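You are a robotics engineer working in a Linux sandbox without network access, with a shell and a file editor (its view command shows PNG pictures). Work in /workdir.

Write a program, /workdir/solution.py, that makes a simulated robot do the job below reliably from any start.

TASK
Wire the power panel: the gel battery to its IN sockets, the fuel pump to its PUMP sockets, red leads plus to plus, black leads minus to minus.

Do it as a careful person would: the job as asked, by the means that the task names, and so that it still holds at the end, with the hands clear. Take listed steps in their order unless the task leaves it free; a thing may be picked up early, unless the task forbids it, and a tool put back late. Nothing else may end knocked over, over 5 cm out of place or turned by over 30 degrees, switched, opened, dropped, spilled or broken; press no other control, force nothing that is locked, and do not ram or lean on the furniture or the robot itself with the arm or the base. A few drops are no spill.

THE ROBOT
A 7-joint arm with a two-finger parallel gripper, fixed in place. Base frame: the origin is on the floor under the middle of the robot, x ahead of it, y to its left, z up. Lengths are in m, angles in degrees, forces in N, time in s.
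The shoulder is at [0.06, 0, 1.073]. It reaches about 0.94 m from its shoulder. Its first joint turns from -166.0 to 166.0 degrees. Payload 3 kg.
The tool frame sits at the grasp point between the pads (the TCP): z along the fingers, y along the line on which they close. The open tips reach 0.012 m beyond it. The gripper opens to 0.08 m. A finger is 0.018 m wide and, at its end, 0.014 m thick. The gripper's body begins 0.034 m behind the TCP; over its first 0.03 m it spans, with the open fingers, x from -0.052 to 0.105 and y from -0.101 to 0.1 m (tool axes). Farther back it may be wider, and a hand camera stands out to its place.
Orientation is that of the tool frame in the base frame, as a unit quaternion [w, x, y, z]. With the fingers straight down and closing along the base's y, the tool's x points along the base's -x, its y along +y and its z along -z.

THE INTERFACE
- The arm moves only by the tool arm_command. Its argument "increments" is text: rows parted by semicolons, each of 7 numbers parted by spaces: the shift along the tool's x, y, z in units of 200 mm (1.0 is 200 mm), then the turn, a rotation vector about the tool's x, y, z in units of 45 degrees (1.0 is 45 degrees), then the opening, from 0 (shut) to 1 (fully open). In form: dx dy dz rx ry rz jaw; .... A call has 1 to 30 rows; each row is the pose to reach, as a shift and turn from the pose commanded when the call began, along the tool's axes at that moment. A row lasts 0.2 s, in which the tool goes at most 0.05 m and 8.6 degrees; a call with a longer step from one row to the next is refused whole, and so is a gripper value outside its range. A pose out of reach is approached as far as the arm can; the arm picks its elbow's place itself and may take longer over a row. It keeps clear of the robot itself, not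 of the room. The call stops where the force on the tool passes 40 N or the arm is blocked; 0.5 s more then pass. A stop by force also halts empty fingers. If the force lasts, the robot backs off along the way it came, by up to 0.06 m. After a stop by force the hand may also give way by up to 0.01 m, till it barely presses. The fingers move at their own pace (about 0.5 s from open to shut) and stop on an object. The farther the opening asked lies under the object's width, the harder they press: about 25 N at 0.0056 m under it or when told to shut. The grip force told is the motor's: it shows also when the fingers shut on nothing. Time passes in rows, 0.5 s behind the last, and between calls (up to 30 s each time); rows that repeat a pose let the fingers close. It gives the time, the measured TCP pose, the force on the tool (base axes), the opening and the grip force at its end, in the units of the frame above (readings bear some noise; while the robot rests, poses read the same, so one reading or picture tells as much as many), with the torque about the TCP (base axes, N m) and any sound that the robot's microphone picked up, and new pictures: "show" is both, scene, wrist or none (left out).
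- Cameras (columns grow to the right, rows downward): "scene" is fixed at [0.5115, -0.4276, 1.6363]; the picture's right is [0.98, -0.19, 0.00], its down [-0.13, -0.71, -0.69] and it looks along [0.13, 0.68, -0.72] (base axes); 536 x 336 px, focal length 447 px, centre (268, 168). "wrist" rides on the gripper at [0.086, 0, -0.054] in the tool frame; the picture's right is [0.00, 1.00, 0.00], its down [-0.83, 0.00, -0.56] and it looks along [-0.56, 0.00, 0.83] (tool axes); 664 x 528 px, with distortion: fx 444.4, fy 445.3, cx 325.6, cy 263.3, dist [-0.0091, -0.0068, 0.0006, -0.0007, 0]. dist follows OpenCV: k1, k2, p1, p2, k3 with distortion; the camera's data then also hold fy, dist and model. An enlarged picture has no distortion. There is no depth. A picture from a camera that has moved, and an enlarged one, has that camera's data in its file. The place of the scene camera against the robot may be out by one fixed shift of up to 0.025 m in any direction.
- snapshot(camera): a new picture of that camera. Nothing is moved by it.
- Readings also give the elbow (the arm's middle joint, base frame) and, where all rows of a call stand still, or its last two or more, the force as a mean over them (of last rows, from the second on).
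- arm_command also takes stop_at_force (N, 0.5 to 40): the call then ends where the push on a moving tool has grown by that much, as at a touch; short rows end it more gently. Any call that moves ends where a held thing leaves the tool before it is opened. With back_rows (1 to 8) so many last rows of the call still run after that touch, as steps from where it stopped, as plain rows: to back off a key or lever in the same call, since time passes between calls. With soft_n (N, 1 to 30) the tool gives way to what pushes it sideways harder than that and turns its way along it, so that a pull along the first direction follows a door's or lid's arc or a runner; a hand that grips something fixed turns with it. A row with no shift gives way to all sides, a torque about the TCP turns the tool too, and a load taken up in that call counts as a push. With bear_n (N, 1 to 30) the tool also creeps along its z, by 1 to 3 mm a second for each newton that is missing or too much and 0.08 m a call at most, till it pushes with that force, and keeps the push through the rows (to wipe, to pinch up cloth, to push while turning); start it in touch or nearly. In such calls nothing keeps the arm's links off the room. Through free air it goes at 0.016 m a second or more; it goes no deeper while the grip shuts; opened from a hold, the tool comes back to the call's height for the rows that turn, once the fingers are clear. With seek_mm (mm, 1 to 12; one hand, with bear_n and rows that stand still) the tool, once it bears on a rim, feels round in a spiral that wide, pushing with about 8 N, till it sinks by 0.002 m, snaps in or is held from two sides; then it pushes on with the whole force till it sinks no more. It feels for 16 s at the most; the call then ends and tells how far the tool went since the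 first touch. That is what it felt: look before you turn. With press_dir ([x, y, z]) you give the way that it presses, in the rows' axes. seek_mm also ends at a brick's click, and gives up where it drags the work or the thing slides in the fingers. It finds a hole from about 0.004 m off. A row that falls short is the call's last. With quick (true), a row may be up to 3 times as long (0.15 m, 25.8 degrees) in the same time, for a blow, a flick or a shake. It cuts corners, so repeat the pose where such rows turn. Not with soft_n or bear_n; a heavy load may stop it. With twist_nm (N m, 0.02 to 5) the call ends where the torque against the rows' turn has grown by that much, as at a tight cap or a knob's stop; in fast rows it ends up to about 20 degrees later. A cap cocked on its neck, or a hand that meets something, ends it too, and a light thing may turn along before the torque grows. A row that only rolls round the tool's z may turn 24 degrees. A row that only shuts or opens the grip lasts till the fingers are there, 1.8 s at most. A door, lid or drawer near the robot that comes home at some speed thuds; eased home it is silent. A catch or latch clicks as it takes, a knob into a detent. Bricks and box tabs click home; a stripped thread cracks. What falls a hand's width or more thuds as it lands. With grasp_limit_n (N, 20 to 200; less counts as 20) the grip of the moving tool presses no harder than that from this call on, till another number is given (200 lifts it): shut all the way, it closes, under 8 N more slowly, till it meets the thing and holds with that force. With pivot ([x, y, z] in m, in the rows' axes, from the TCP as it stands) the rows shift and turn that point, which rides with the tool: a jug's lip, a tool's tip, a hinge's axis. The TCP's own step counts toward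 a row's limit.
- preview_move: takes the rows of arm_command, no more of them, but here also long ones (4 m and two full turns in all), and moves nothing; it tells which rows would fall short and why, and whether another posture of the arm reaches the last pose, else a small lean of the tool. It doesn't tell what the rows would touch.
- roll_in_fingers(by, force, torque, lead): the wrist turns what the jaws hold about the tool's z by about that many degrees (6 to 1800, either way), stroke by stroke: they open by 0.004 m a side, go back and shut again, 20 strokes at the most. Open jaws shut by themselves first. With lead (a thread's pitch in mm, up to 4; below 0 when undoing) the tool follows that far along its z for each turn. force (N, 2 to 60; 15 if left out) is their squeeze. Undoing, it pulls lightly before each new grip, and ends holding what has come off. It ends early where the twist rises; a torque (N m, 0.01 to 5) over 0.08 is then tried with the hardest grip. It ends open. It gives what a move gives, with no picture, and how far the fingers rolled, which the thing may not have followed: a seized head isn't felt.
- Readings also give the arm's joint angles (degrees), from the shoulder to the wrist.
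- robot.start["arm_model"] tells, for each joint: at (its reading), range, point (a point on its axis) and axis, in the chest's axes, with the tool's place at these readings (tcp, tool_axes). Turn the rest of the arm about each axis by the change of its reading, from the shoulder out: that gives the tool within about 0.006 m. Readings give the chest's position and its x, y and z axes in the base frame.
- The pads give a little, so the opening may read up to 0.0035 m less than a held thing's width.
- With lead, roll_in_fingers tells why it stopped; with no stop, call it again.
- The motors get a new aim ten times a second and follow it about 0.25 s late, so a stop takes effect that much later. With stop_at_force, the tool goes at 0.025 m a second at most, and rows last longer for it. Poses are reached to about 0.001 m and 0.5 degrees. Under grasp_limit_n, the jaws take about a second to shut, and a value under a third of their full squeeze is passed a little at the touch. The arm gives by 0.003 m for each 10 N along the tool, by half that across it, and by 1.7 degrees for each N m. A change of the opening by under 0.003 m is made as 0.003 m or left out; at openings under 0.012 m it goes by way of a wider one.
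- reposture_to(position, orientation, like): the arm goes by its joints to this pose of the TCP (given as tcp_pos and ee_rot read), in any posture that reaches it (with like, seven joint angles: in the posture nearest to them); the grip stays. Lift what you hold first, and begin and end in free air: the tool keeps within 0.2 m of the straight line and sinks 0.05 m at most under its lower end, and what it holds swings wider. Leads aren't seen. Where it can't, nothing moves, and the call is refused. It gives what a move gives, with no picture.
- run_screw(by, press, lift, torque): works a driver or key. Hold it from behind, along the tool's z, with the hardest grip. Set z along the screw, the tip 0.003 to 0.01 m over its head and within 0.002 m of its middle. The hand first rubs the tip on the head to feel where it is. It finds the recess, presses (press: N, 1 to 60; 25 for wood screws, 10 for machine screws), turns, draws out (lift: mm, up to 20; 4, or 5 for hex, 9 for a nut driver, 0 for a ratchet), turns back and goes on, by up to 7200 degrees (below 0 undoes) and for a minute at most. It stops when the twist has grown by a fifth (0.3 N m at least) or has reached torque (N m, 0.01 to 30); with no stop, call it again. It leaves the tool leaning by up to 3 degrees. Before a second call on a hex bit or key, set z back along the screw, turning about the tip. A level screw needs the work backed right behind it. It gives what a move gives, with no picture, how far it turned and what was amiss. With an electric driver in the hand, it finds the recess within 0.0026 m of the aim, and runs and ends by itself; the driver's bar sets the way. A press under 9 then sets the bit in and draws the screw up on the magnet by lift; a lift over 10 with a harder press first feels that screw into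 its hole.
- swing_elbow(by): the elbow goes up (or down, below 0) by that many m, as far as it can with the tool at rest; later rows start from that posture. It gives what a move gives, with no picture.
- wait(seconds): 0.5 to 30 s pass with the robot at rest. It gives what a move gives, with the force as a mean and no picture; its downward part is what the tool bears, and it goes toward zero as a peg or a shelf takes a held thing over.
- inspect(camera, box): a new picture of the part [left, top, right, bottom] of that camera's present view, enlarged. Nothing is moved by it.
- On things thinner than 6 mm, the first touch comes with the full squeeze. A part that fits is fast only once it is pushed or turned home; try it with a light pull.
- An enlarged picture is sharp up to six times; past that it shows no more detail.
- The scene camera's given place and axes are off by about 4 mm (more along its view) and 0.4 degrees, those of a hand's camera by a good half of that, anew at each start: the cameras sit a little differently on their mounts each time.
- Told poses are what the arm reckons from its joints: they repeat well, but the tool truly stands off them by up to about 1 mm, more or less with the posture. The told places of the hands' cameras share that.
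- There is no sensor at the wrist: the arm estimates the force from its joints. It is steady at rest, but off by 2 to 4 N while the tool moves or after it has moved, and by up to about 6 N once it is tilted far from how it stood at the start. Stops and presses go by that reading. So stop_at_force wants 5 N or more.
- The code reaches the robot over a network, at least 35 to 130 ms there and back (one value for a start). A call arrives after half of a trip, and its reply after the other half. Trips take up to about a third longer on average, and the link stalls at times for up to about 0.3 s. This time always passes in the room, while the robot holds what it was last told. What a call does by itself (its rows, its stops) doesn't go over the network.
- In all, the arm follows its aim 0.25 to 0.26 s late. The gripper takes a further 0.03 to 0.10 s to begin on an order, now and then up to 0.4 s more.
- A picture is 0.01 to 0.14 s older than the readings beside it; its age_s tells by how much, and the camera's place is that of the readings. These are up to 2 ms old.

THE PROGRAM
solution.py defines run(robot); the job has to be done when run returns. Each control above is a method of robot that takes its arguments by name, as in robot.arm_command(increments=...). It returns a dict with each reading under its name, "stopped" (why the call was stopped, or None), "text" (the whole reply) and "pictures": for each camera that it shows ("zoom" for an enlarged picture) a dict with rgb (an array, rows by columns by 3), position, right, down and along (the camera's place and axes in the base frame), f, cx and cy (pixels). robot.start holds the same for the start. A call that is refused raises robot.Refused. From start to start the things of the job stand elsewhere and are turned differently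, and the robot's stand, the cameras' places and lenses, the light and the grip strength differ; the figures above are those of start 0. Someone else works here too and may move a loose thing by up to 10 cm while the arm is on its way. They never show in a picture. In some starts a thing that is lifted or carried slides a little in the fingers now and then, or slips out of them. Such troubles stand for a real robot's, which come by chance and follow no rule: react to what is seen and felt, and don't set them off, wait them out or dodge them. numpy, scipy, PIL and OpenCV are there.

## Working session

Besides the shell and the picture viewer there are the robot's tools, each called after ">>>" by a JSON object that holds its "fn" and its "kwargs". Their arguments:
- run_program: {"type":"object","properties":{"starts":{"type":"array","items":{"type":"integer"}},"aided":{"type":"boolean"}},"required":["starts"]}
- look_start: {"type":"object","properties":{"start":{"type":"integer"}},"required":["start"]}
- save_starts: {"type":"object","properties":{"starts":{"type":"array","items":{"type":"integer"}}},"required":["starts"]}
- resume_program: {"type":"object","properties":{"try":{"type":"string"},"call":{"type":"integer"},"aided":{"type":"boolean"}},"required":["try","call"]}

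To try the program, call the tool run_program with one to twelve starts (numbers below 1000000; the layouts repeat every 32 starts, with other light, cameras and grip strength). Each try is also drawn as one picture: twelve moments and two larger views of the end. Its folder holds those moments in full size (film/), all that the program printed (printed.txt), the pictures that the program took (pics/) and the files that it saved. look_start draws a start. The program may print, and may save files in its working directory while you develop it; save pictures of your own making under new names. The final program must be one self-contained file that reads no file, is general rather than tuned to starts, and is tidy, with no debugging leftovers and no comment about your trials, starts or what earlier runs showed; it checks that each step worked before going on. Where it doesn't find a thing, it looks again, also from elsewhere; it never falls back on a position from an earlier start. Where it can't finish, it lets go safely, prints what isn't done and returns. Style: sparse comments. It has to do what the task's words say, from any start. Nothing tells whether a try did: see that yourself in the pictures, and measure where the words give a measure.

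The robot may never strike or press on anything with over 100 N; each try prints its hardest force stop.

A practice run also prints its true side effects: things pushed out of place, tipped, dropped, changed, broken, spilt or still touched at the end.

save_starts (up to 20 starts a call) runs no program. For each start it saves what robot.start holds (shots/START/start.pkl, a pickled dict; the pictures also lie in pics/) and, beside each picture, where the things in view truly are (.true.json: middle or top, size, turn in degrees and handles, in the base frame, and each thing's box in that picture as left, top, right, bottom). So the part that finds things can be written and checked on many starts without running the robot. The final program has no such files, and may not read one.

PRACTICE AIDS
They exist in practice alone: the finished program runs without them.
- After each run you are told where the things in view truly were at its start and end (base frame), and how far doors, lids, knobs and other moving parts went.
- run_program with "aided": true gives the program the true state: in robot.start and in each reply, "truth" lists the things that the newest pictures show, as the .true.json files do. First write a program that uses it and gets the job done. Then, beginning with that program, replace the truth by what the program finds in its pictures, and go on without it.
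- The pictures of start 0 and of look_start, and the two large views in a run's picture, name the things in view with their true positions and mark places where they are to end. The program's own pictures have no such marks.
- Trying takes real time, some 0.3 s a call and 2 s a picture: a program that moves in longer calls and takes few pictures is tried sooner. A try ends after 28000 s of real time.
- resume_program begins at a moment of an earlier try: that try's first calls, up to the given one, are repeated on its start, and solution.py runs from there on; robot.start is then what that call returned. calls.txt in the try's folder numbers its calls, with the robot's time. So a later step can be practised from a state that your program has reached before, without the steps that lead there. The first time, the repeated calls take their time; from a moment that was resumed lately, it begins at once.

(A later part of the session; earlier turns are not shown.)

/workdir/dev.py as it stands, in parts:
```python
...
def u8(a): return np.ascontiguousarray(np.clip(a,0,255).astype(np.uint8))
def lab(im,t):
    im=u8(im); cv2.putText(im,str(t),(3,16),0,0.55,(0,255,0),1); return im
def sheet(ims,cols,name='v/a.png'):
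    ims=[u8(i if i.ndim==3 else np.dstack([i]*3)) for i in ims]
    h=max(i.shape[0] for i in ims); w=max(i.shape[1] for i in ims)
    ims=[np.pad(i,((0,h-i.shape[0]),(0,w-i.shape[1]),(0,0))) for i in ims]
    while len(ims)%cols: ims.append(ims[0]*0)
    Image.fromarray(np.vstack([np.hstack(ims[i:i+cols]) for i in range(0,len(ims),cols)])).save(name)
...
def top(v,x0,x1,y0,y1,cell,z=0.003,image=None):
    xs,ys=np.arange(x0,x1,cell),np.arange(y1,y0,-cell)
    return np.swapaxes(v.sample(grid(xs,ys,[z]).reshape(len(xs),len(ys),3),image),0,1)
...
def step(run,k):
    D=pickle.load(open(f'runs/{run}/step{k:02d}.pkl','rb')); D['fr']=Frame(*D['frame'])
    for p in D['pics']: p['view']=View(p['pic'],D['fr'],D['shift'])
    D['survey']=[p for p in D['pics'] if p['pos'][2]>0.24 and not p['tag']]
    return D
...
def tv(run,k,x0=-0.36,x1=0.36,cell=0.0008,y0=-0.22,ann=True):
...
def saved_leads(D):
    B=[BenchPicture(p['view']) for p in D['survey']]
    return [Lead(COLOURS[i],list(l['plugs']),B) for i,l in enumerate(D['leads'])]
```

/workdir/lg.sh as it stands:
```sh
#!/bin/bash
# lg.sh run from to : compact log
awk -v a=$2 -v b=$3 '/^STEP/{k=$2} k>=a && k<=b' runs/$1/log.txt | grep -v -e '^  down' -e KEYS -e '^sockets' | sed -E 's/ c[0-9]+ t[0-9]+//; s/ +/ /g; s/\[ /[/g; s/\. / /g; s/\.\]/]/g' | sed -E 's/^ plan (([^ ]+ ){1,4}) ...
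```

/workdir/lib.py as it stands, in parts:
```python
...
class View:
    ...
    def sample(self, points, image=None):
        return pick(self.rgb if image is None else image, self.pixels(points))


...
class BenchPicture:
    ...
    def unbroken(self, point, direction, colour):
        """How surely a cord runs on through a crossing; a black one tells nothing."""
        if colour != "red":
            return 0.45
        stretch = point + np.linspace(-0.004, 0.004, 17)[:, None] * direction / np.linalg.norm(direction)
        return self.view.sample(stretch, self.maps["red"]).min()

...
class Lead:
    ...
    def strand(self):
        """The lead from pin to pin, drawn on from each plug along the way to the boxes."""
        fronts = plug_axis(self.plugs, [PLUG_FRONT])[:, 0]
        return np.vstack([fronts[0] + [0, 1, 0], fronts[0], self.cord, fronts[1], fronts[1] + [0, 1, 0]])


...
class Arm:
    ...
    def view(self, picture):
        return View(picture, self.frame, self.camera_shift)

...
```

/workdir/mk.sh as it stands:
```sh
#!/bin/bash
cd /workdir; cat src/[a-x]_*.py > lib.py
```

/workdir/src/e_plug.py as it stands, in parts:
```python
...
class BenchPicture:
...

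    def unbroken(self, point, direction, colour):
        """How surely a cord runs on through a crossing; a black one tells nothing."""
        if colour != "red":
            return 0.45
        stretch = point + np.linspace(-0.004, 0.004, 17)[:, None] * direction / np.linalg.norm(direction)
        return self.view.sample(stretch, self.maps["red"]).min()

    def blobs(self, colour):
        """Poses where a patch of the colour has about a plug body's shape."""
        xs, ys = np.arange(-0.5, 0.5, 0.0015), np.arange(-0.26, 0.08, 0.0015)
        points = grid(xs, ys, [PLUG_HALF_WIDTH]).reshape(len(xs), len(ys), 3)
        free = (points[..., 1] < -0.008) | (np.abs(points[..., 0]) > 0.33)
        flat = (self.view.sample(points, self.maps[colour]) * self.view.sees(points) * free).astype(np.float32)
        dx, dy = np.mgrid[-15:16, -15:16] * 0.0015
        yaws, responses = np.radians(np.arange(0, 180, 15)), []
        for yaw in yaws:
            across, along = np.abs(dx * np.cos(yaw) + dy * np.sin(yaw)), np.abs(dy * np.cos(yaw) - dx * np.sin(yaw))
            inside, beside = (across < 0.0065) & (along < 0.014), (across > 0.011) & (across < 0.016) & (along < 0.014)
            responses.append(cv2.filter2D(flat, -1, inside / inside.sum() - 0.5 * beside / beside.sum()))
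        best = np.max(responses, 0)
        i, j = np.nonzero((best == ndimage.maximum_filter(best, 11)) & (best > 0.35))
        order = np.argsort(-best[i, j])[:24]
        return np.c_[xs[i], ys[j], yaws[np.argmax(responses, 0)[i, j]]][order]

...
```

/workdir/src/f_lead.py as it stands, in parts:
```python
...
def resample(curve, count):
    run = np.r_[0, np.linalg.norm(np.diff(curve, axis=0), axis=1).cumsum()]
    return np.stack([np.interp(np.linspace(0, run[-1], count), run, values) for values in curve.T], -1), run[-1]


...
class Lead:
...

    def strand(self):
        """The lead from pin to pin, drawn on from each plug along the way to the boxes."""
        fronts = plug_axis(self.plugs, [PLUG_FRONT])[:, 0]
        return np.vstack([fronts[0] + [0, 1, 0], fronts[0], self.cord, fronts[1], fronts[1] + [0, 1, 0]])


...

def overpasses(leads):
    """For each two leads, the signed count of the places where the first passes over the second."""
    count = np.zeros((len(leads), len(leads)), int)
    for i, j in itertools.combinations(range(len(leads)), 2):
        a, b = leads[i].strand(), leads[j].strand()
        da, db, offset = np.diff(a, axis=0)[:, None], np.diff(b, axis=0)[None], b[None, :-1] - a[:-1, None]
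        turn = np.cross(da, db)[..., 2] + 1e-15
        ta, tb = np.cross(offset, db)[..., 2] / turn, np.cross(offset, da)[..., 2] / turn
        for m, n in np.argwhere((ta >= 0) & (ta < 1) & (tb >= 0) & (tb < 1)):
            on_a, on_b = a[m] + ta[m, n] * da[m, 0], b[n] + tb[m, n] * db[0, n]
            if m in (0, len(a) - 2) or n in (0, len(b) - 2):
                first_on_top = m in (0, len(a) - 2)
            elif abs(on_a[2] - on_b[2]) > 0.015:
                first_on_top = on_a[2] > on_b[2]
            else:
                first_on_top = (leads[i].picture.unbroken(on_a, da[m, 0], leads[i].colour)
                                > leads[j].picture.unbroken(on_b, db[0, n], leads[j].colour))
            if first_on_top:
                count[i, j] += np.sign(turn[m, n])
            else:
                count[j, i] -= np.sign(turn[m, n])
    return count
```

View /workdir/v/a.png

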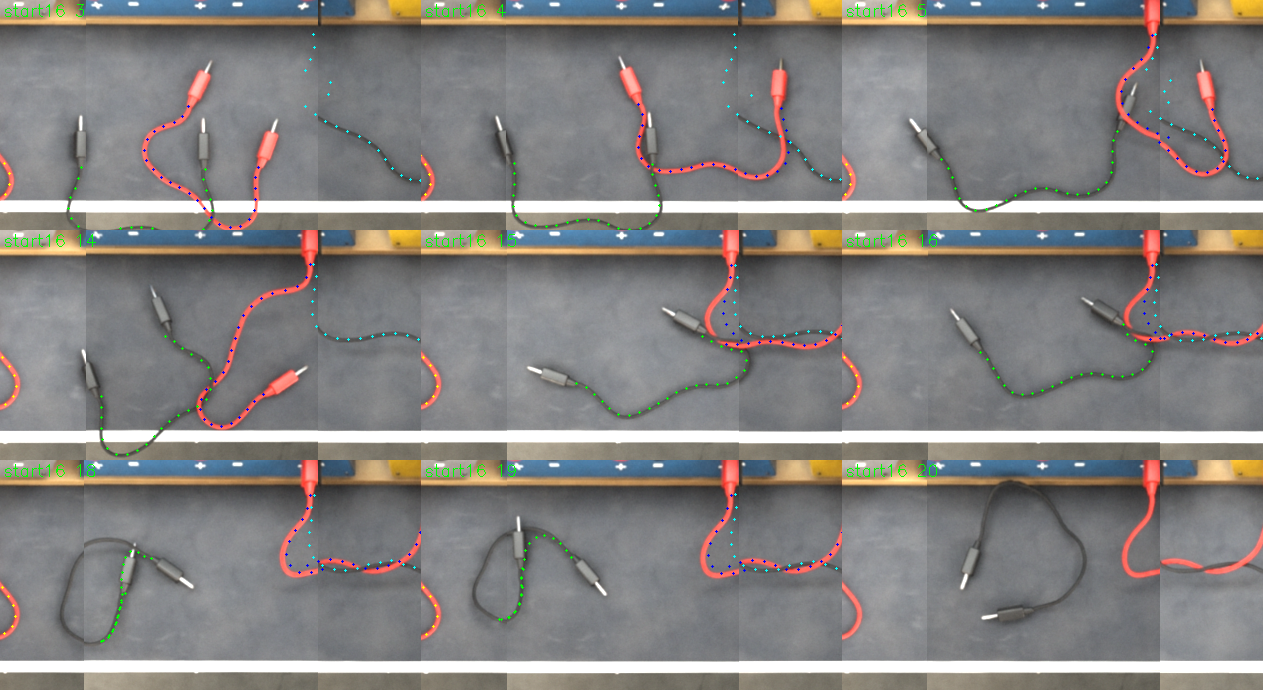

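```bash
cd /workdir && cat > lg2.sh <<'EOF'
#!/bin/bash
./lg.sh $1 $2 $3 | grep -e STEP -e plan -e STOP -e hover | sed -E 's/^ hover.* o[0-9.]+ /  g/; s/\[[-0-9. ]*\] $//; s/^ plan (([^ ]+ ?){1,3}).*/ \1/; s/^ STOP.*stopped in row [0-9]+: (.{24}).*/STOP \1/; s/ \[-?0 -?0\]//' | tr '\n' ' ' | sed 's/STEP /\n/g' | sed -E 's/ \([01]\.[0-9]+\)//g; s/ c[0-9]+//; s/in-[3-7]/in/g; s/ +/ /g' | tr -d "'" | cut -c1-220; echo
EOF
chmod +x lg2.sh; ./lg2.sh 010_start3 0 23; ./lg.sh 010_start23 5 9 | cut -c1-150;  ./lg.sh 010_start25 5 5 | cut -c1-150
```

```text
0 -344,-143,9 -222,-124,9 | -21,-73,-4 102,-82,-3 | 17,-79,4 141,-71,3 | 198,-132,33 303,-65,32 {1/2: 1, 2/1: 2} r0L@-30 b1R@6 r0R@-16 g0 0.77 
1 -299,-60,-10 -222,-123,6 | -21,-73,-4 102,-82,-4 | 18,-78,2 141,-72,3 | 198,-132,32 302,-65,32 {1/2: 1, 2/1: 2} r0R@-16 b3R! r0L! g0 0.78 
2 -296,-59,14 -160,-60,2 | -21,-73,-4 102,-82,-3 | 18,-79,4 141,-71,3 | 198,-132,33 302,-65,32 {1/2: 1, 2/1: 2} b1R@6 r2R@18 r0L! g0 0.61 
3 -296,-59,14 -160,-59,2 | -23,-74,-15 60,-60,4 | 15,-80,-14 137,-69,-8 | 198,-132,32 302,-65,32 {1/2: 1, 2/1: 2} r2R@16 r2L@12 b1L@-10 g0 0.79 
4 -296,-59,14 -160,-60,2 | -23,-74,-2 60,-60,26 | 16,-78,9 160,-59,2 | 198,-132,33 302,-65,32 {1/2: 1, 2/1: 2} b3R! b1L@-8 r2L@12 g0 0.64 
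5 -296,-59,13 -160,-59,2 | -23,-74,-1 61,-61,26 | 16,-77,9 160,-59,3 | 197,-132,27 in {1/2: 1, 2/1: 2} b1L@-10 r2L@12 b1R@-6 g0 0.66 
6 -296,-59,14 -161,-60,2 | -100,-60,2 58,-57,-8 | 7,-69,-37 146,-65,-39 | 198,-132,27 in {1/2: 1, 2/1: 2} r2R@16 r2L@10 b1R@-6 g2 0.79 
7 -296,-59,13 -160,-59,2 | -95,-64,36 61,-55,13 | 9,-61,10 160,-60,0 | 197,-133,27 in {1/2: 1, 2/1: 2} b1L@-10 r2L@12 b1R@-6 g1 0.67 
8 -296,-59,14 -160,-60,2 | -100,-59,1 60,-53,-8 | 5,-58,-18 157,-60,-28 | 198,-133,27 in {1/2: 1, 2/1: 2} r2L@10 b1R@-6 r2L@0 g0 0.79 
9 -296,-59,14 -160,-59,1 | -92,-58,48 59,-64,29 | 103,-60,-31 160,-59,12 | 198,-133,27 in {1/2: 1, 2/1: 1} b1L@0 r2R@22 b1R@16 g5 0.71 
10 -296,-59,13 -160,-59,2 | 2,-59,-13 60,-61,22 | 91,-67,-29 159,-58,7 | 197,-132,27 in {1/2: 1, 2/1: 1} r0L@-28 r0L@-28 r0L@-28 g0 0.78 
11 -279,-60,-2 -161,-59,-3 | 1,-59,-17 60,-61,21 | 91,-67,-29 159,-58,6 | 197,-132,27 in {1/2: 1, 2/1: 1} r0R@-16 r0R@-16 r0R@-16 g0 0.78 
12 -278,-59,2 -160,-59,2 | 2,-59,-14 60,-62,21 | 91,-67,-28 159,-58,6 | 198,-132,27 in {1/2: 1, 2/1: 1} r0R@-16 r0R@-16 r0R@-16 g1 0.77 
13 -279,-59,2 -160,-58,2 | 2,-59,-14 60,-62,21 | 91,-67,-28 159,-58,7 | 198,-132,27 in {1/2: 1, 2/1: 1} b3L! r0R@-14 r0R@-14 g0 0.58 
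14 -279,-59,2 -160,-58,2 | 1,-58,-19 60,-61,21 | 91,-67,-28 159,-58,7 | in in {1/2: 1, 2/1: 1, 3/2: 1} b1L@-10 b1R@-6 r2L@0 g0 0.66 
15 -278,-59,1 -160,-58,2 | -101,-59,2 58,-56,-9 | 71,-76,-48 153,-59,-25 | in in {1/2: 1, 2/1: 1, 3/2: 1} r0L@-26 r0L@-26 r0L@-26 g0 0.77 
16 -259,-60,-2 -160,-59,7 | -98,-58,6 58,-56,-8 | 72,-77,-45 154,-59,-25 | in in {1/2: 1, 2/1: 1, 3/2: 1} b1R@0 r0R@-18 r0R@-18 g13 0.00 
17 -260,-60,-2 -160,-58,7 | -98,-57,5 58,-55,-8 | 71,-77,-48 154,-59,-25 | in in {1/2: 1, 2/1: 1, 3/2: 1} b1R@0 r0R@-18 r0R@-18 g12 0.03 
18 -260,-60,-2 -160,-59,7 | -99,-60,-10 12,-63,-10 | -16,-77,-8 125,-81,-31 | in in {1/2: 1, 2/1: 2, 2/3: 1, 3/2: 1} r2L@6 b1R@-6 r2L@0 g7 0.77 
19 -259,-61,-2 -160,-59,7 | -92,-58,18 21,-70,23 | 68,-68,-35 127,-78,9 | in in {1/2: 1, 2/1: 1, 2/3: 1, 3/2: 1} r0L! b1L@-10 r2L@8 g0 0.77 
20 in -158,-60,21 | -92,-58,18 21,-70,23 | 68,-68,-36 127,-78,9 | in in {1/2: 1, 2/1: 1, 2/3: 1, 3/2: 1} b1R@-4 r2L@2 b1R@6 g4 0.64 STOP the force on the tool ch 
21 in -158,-60,22 | -97,-61,-44 -38,-58,8 | -17,-56,-24 105,-83,-38 | in in {} r2L@6 b1L! r0R! g13 0.68 
22 in -158,-60,22 | 203,-171,50 235,-116,89 | -430,10,39 -365,51,-162 | in in {} r2R@-32 r0R@-14 r2R@-30 g18 0.00 
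23 in -424,7,-3 | 204,-171,54 235,-118,85 | -293,-43,2 -158,-60,22 | in in {0/2: 1} r2L@-20 r2R@-10 r0R@-16 g0 0.00 

STEP 5 c125 -252,-54,26 in-5 (0.99) | 131,-107,-120 217,-79,8 (0.60) | in-4 139,-100,10 (1.00) | in-4 in-5 (0.53) {'2/1': -1, '2/3': -1}
 ready [-61 -18.6 58 ] F [-2 0 1] o11.2 
 press [-61.3 -18 59.9] F [0 -1 1] o11.2 it sank and bears again, or 
 press [-61.4 -16.5 57.9] F [-2 -29 5] o11.2 
 HEARD 133 ['heard: pop']
STEP 6 c143 -251,-55,27 in-5 (0.99) | 131,-108,-120 217,-79,7 (0.68) | in-5 139,-100,11 (1.00) | in-4 -52,-89,-92 (0.66) {'2/1': -1, '2/3': -1}
 plan b1R@20 r2R@26 b1L@2 b1R@6 
 hover [222.7 -124.8 100 ] F [0 -1 1] o22.1 0 [0 0] 0.59 [-1 -2.6 1.4] 
 shut [217.5 -93.9 16.7] F [-2 -1 2] o11.4 
 laid [200 -75.1 17.2] F [-1 -1 4] o11.4 
STEP 7 c174 -251,-55,27 in-6 (0.99) | -96,-87,-92 -51,-90,-88 (0.63) | in-5 139,-101,11 (1.00) | in-5 200,-59,3 (0.89) {'3/2': 1}
 plan b1R@-4 b3R! b1L@-18 b1R! 
 hover [-30.5 -131.2 99 ] F [-0 0 1] o18.2 13 [0 0] 0.60 [4.8 -0.3 -4.7] 
 shut [-43.7 -104.2 15.7] F [-1 -2 5] o0.0 
STEP 8 c201 -252,-54,29 in-5 (0.98) | -82,-43,7 -52,-82,-83 (0.47) | in-5 139,-99,10 (1.00) | in-4 201,-60,3 (0.84) {'3/2': 1}
 plan b1L! b1R@-4 b1R! r0L! 
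 hover [-53.2 -87 100.8] F [-2 -0 1] o22.4 0 [23.8 2.9] 0.34 [2.4 -2.8 -2.6] 
 STOP 205 [-78.2 -60.9 24.1] [-0 0.4 3.1] o22.1 stopped in row 10: the force on the tool changed by as much as was asked; the commanded pose now lies 
STEP 9 c227 -253,-55,18 in-5 (0.99) | -256,-32,-174 -58,-83,-82 (0.59) | in-4 139,-100,10 (1.00) | in-5 201,-60,3 (0.86) {'3/2': 1}
 plan b1L@-20 b1L! b1R@-4 b1R! 
 hover [-251.8 -71.5 98.9] F [-3 1 2] o22.4 0 [2.5 -23.9] 0.33 [0.8 3.3 9.5] 
 STOP 231 [-255 -34.1 29.6] [-1.4 -0.8 2.7] o22.4 stopped in row 6: the force on the tool changed by as much as was asked; the commanded pose now lies
STEP 5 c107 -238,-61,-12 -191,-141,21 (1.00) | -137,-60,-3 -13,-67,-2 (0.98) | in-5 182,-61,16 (1.00) | in-5 276,-61,-22 (0.85) {'3/2': 1}
 plan r2R! b3R! b1R! b1L! 
 hover [194.9 -106.6 98.9] F [1 1 -2] o22.1 0 [0 0] 0.78 [-1.3 0.8 1.7] 
 shut [185.2 -75.4 15.7] F [3 -1 1] o11.1 
 ready [229.8 -42 57.3] F [1 0 2] o11.1 
 press [230.3 -23.7 58.3] F [1 -4 0] o10.8 it sank and bears again, or 
 press [230.6 -23.5 58.3] F [-7 -29 4] o11.1 
 laid [220.4 -74.6 17 ] F [1 1 0] o10.8 
```

```bash
cd /workdir && ./lg2.sh 010_start23 0 19; python3 -c "
from dev import *
sheet([tv('010_start23',k,-0.32,0.32,0.001,-0.2) for k in (3,4,5,6,7,8)],2)"
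```

```text
0 -336,-95,18 -219,-59,18 | -155,-70,-18 -41,-118,-20 | 31,-70,-7 137,-98,-3 | 95,-93,7 217,-79,7 {3/2: 1} b3L! b3R! r0L@-26 g0 0.57 
1 -336,-95,18 -218,-58,18 | -155,-69,-18 -41,-118,-20 | 30,-70,-7 137,-98,-3 | in 217,-79,7 {0/1: -1, 1/0: -1, 3/2: 1} r0L@-26 r0R! b1R! g0 0.76 
2 -255,-59,-27 -218,-59,17 | -155,-69,-18 -41,-118,-21 | 30,-70,-7 137,-97,-4 | in 216,-78,3 {3/2: 1} b1R! r0R! r2L! g0 0.58 
3 -256,-60,-27 -219,-60,25 | -155,-67,-16 in | 31,-70,-7 137,-97,-4 | in 217,-79,7 {3/2: 1} r2L! b3R! r2R! g0 0.76 
4 -256,-59,-28 -219,-60,25 | -155,-67,-16 in | in 138,-100,11 | in 217,-78,7 {3/2: 1} r0R! b3R! b1L! g0 0.75 
5 -252,-54,26 in | 131,-107,-120 217,-79,8 | in 139,-100,10 | in in {2/1: -1, 2/3: -1} 
6 -251,-55,27 in | 131,-108,-120 217,-79,7 | in 139,-100,11 | in -52,-89,-92 {2/1: -1, 2/3: -1} b1R@20 r2R@26 b1L@2 g0 0.59 
7 -251,-55,27 in | -96,-87,-92 -51,-90,-88 | in 139,-101,11 | in 200,-59,3 {3/2: 1} b1R@-4 b3R! b1L@-18 g13 0.60 
8 -252,-54,29 in | -82,-43,7 -52,-82,-83 | in 139,-99,10 | in 201,-60,3 {3/2: 1} b1L! b1R@-4 b1R! g0 [23.8 2.9] 0.34 STOP the force on the tool ch 
9 -253,-55,18 in | -256,-32,-174 -58,-83,-82 | in 139,-100,10 | in 201,-60,3 {3/2: 1} b1L@-20 b1L! b1R@-4 g0 [2.5 -23.9] 0.33 STOP the force on the tool ch 
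10 -252,-55,18 in | -83,-43,6 -57,-83,-77 | in 139,-100,10 | in 202,-59,7 {3/2: 1} b1L! b1R@-4 b1R! g4 [15.4 -7.2] 0.43 
11 -252,-55,20 in | in -51,-74,-88 | in 139,-100,10 | in 201,-60,3 {0/1: -1, 3/2: 1} b3R! b1R@-4 r2R! g0 0.59 
12 -252,-55,20 in | in -51,-75,-88 | in 139,-100,10 | in in {0/1: -1, 3/2: 1} b1R@-4 r2R! b1R! g15 [40.9 -25.2] 0.53 
13 -186,-81,39 in | in -47,-61,-7 | in 138,-99,9 | in in {0/1: -2, 1/0: -1, 3/2: 1} r0L@-24 r0L! r2R! g16 [-9.7 -47 ] 0.48 
14 -201,-65,-10 in | in -90,-91,-50 | in 139,-99,10 | in in {0/1: -1, 3/2: 1} b1R! r0L@-24 r2R! g0 [15.6 -18.3] 0.58 
15 -197,-57,44 in | in in | in 138,-100,9 | in in {0/1: 1, 1/0: 2, 3/2: 1} r2R! r0L@-24 g1 [13.2 -35.6] 0.75 
16 -196,-57,40 in | in in | in in | in in {0/1: 1, 1/0: 2, 2/3: -1} r0L! g5 [45.5 15.4] 0.57 
17 -206,-21,24 in | in in | in in | in in {0/1: 1, 1/0: 2, 2/3: -1} r0L@-26 g7 [-47.7 -5.4] 0.51 
18 -284,-90,43 in | in in | in in | in in {1/0: 1, 2/3: -1} r0L! g0 0.74 
19 in in | in in | in in | in in {1/0: 1, 2/3: -1} 
```

View /workdir/v/a.png

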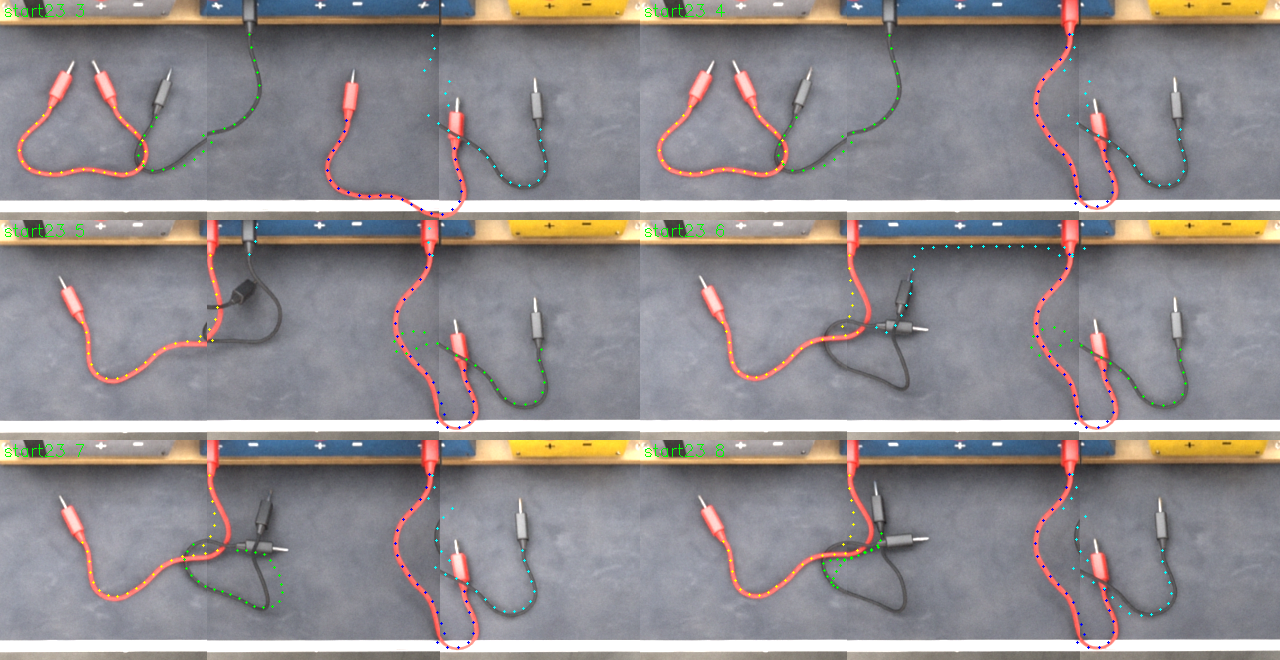

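```bash
cd /workdir && cat > t_cross.py <<'EOF'
from dev import *
import os,sys
C=[]
for s in (0,3,7,16,18,19,20,22,23,24,25,27):
    run=f'010_start{s}'
    for k in range(0,6):
        D=step(run,k); L=saved_leads(D)
        for i,j in itertools.combinations(range(4),2):
            a,b=L[i].strand(),L[j].strand()
            da, db, offset = np.diff(a, axis=0)[:, None], np.diff(b, axis=0)[None], b[None, :-1] - a[:-1, None]
            turn = np.cross(da, db)[..., 2] + 1e-15
            ta, tb = np.cross(offset, db)[..., 2] / turn, np.cross(offset, da)[..., 2] / turn
            for m, n in np.argwhere((ta >= 0) & (ta < 1) & (tb >= 0) & (tb < 1)):
                on_a, on_b = a[m] + ta[m, n] * da[m, 0], b[n] + tb[m, n] * db[0, n]
                if m in (0, len(a) - 2) or n in (0, len(b) - 2) or abs(on_a[2] - on_b[2]) > 0.015 or (i+j)%2==0: continue
                r,pt,d=(i,on_a,da[m,0]) if i%2==0 else (j,on_b,db[0,n])
                if any(c[0]==s and np.linalg.norm(c[2]-pt)<0.003 for c in C): continue
                u=L[r].picture.unbroken(pt,d,'red')
                im=u8(1.3*top(L[r].picture.view,pt[0]-0.02,pt[0]+0.02,pt[1]-0.02,pt[1]+0.02,0.0003,pt[2])[:133,:133]); cv2.circle(im,(66,66),1,(0,255,0),-1)
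                C.append((s,k,pt,u,lab(im,f'{s}.{k} {u:.2f}')))
C.sort(key=lambda c:c[3]); print(len(C)); sheet([c[4] for c in C],9)
EOF
python3 t_cross.py
```

```text
40
```

View /workdir/v/a.png

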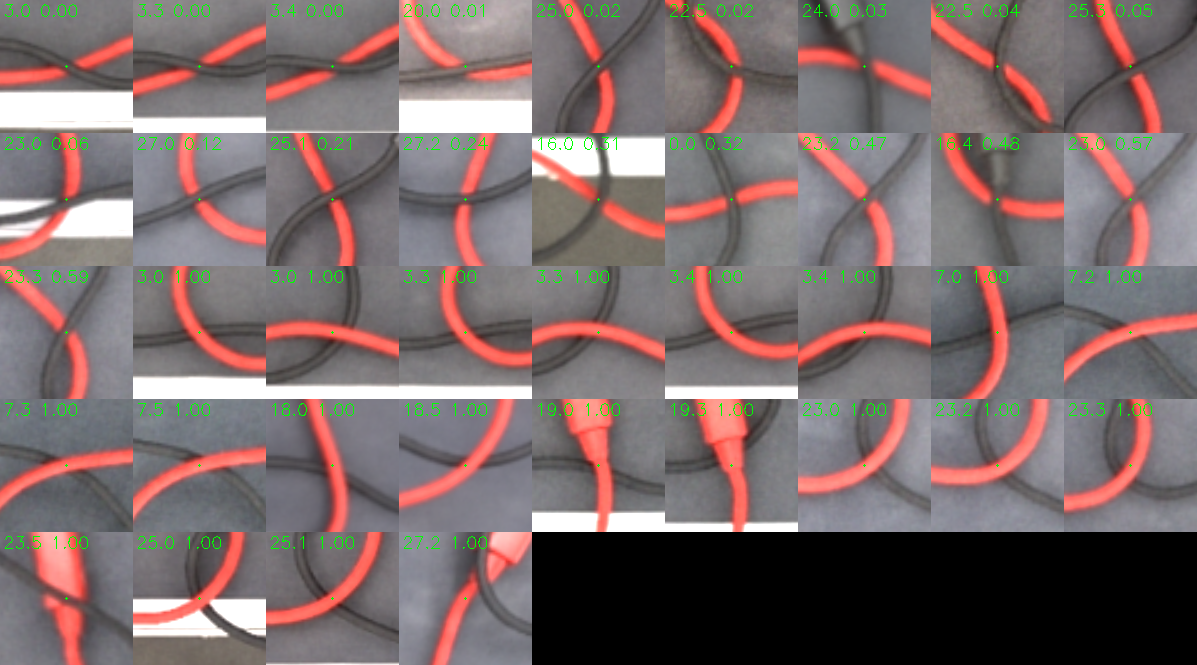

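```bash
cd /workdir && python3 - <<'EOF'
p='src/e_plug.py'; s=open(p).read()
a=s.index('    def unbroken('); b=s.index('    def blobs')
s=s[:a]+'''    def unbroken(self, stretch, colour):
        """How surely a cord runs on through a crossing; a black one tells nothing."""
        if colour != "red":
            return 0.66
        red = self.view.sample(stretch) @ [1, -0.5, -0.5]
        return red.min() / max(np.percentile(red, 70), 1)

'''+s[b:]
open(p,'w').write(s)
p='src/f_lead.py'; s=open(p).read()
s=s[:s.index('def overpasses')]+'''def crossings(first, second):
    """Where two leads cross: whether the first is on top, the crossing's sense, and its steps from the nearest plug."""
    a, b = first.strand(), second.strand()
    da, db, offset = np.diff(a, axis=0)[:, None], np.diff(b, axis=0)[None], b[None, :-1] - a[:-1, None]
    turn = np.cross(da, db)[..., 2] + 1e-15
    ta, tb = np.cross(offset, db)[..., 2] / turn, np.cross(offset, da)[..., 2] / turn
    for m, n in np.argwhere((ta >= 0) & (ta < 1) & (tb >= 0) & (tb < 1)):
        on_a, on_b = a[m] + ta[m, n] * da[m, 0], b[n] + tb[m, n] * db[0, n]
        steps_a, steps_b = min(m, len(a) - 2 - m), min(n, len(b) - 2 - n)
        if 0 in (steps_a, steps_b):
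            on_top = steps_a == 0
        elif abs(on_a[2] - on_b[2]) > 0.012:
            on_top = on_a[2] > on_b[2]
        else:
            on_top = first.unbroken(on_a) > second.unbroken(on_b)
        yield on_top, np.sign(turn[m, n]), steps_a + steps_b


def overpasses(leads):
    """For each two leads: the signed count of the first's passes over the second, and 1 or -1 as it lies on or under it."""
    passes, layers = np.zeros((2, len(leads), len(leads)), int)
    for i, j in itertools.combinations(range(len(leads)), 2):
        for on_top, sense, _ in sorted(crossings(leads[i], leads[j]), key=lambda crossing: -crossing[2]):
            top, bottom = (i, j) if on_top else (j, i)
            passes[top, bottom] += sense if on_top else -sense
            layers[top, bottom], layers[bottom, top] = 1, -1
    return passes, layers
'''
s=s.replace('''    def strand(self):''','''    def unbroken(self, point):
        line = resample(self.strand()[1:-1], 600)[0]
        return self.picture.unbroken(line[np.linalg.norm(line - point, axis=1) < 0.008], self.colour)

    def strand(self):''')
open(p,'w').write(s)
EOF
./mk.sh; sed -i "s/u=L\[r\].picture.unbroken(pt,d,'red')/u=L[r].unbroken(pt)/; s/; sheet.*/; print([(c[0],c[1],round(float(c[3]),2)) for c in C])/" t_cross.py; python3 t_cross.py
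```

```text
40
[(3, 0, 0.07), (25, 0, 0.07), (3, 3, 0.07), (27, 0, 0.07), (25, 3, 0.08), (23, 0, 0.08), (3, 4, 0.08), (25, 1, 0.09), (27, 2, 0.09), (22, 5, 0.11), (27, 2, 0.11), (24, 0, 0.12), (20, 0, 0.12), (22, 5, 0.13), (23, 2, 0.13), (23, 0, 0.13), (0, 0, 0.13), (23, 3, 0.14), (16, 0, 0.14), (16, 4, 0.15), (23, 5, 0.24), (3, 4, 0.84), (7, 0, 0.87), (3, 3, 0.9), (3, 4, 0.91), (3, 0, 0.91), (18, 5, 0.92), (19, 3, 0.92), (25, 0, 0.93), (19, 0, 0.93), (7, 2, 0.95), (7, 5, 0.95), (18, 0, 0.96), (23, 3, 0.96), (3, 0, 0.96), (7, 3, 0.96), (23, 2, 0.96), (25, 1, 0.97), (3, 3, 0.97), (23, 0, 0.97)]
```

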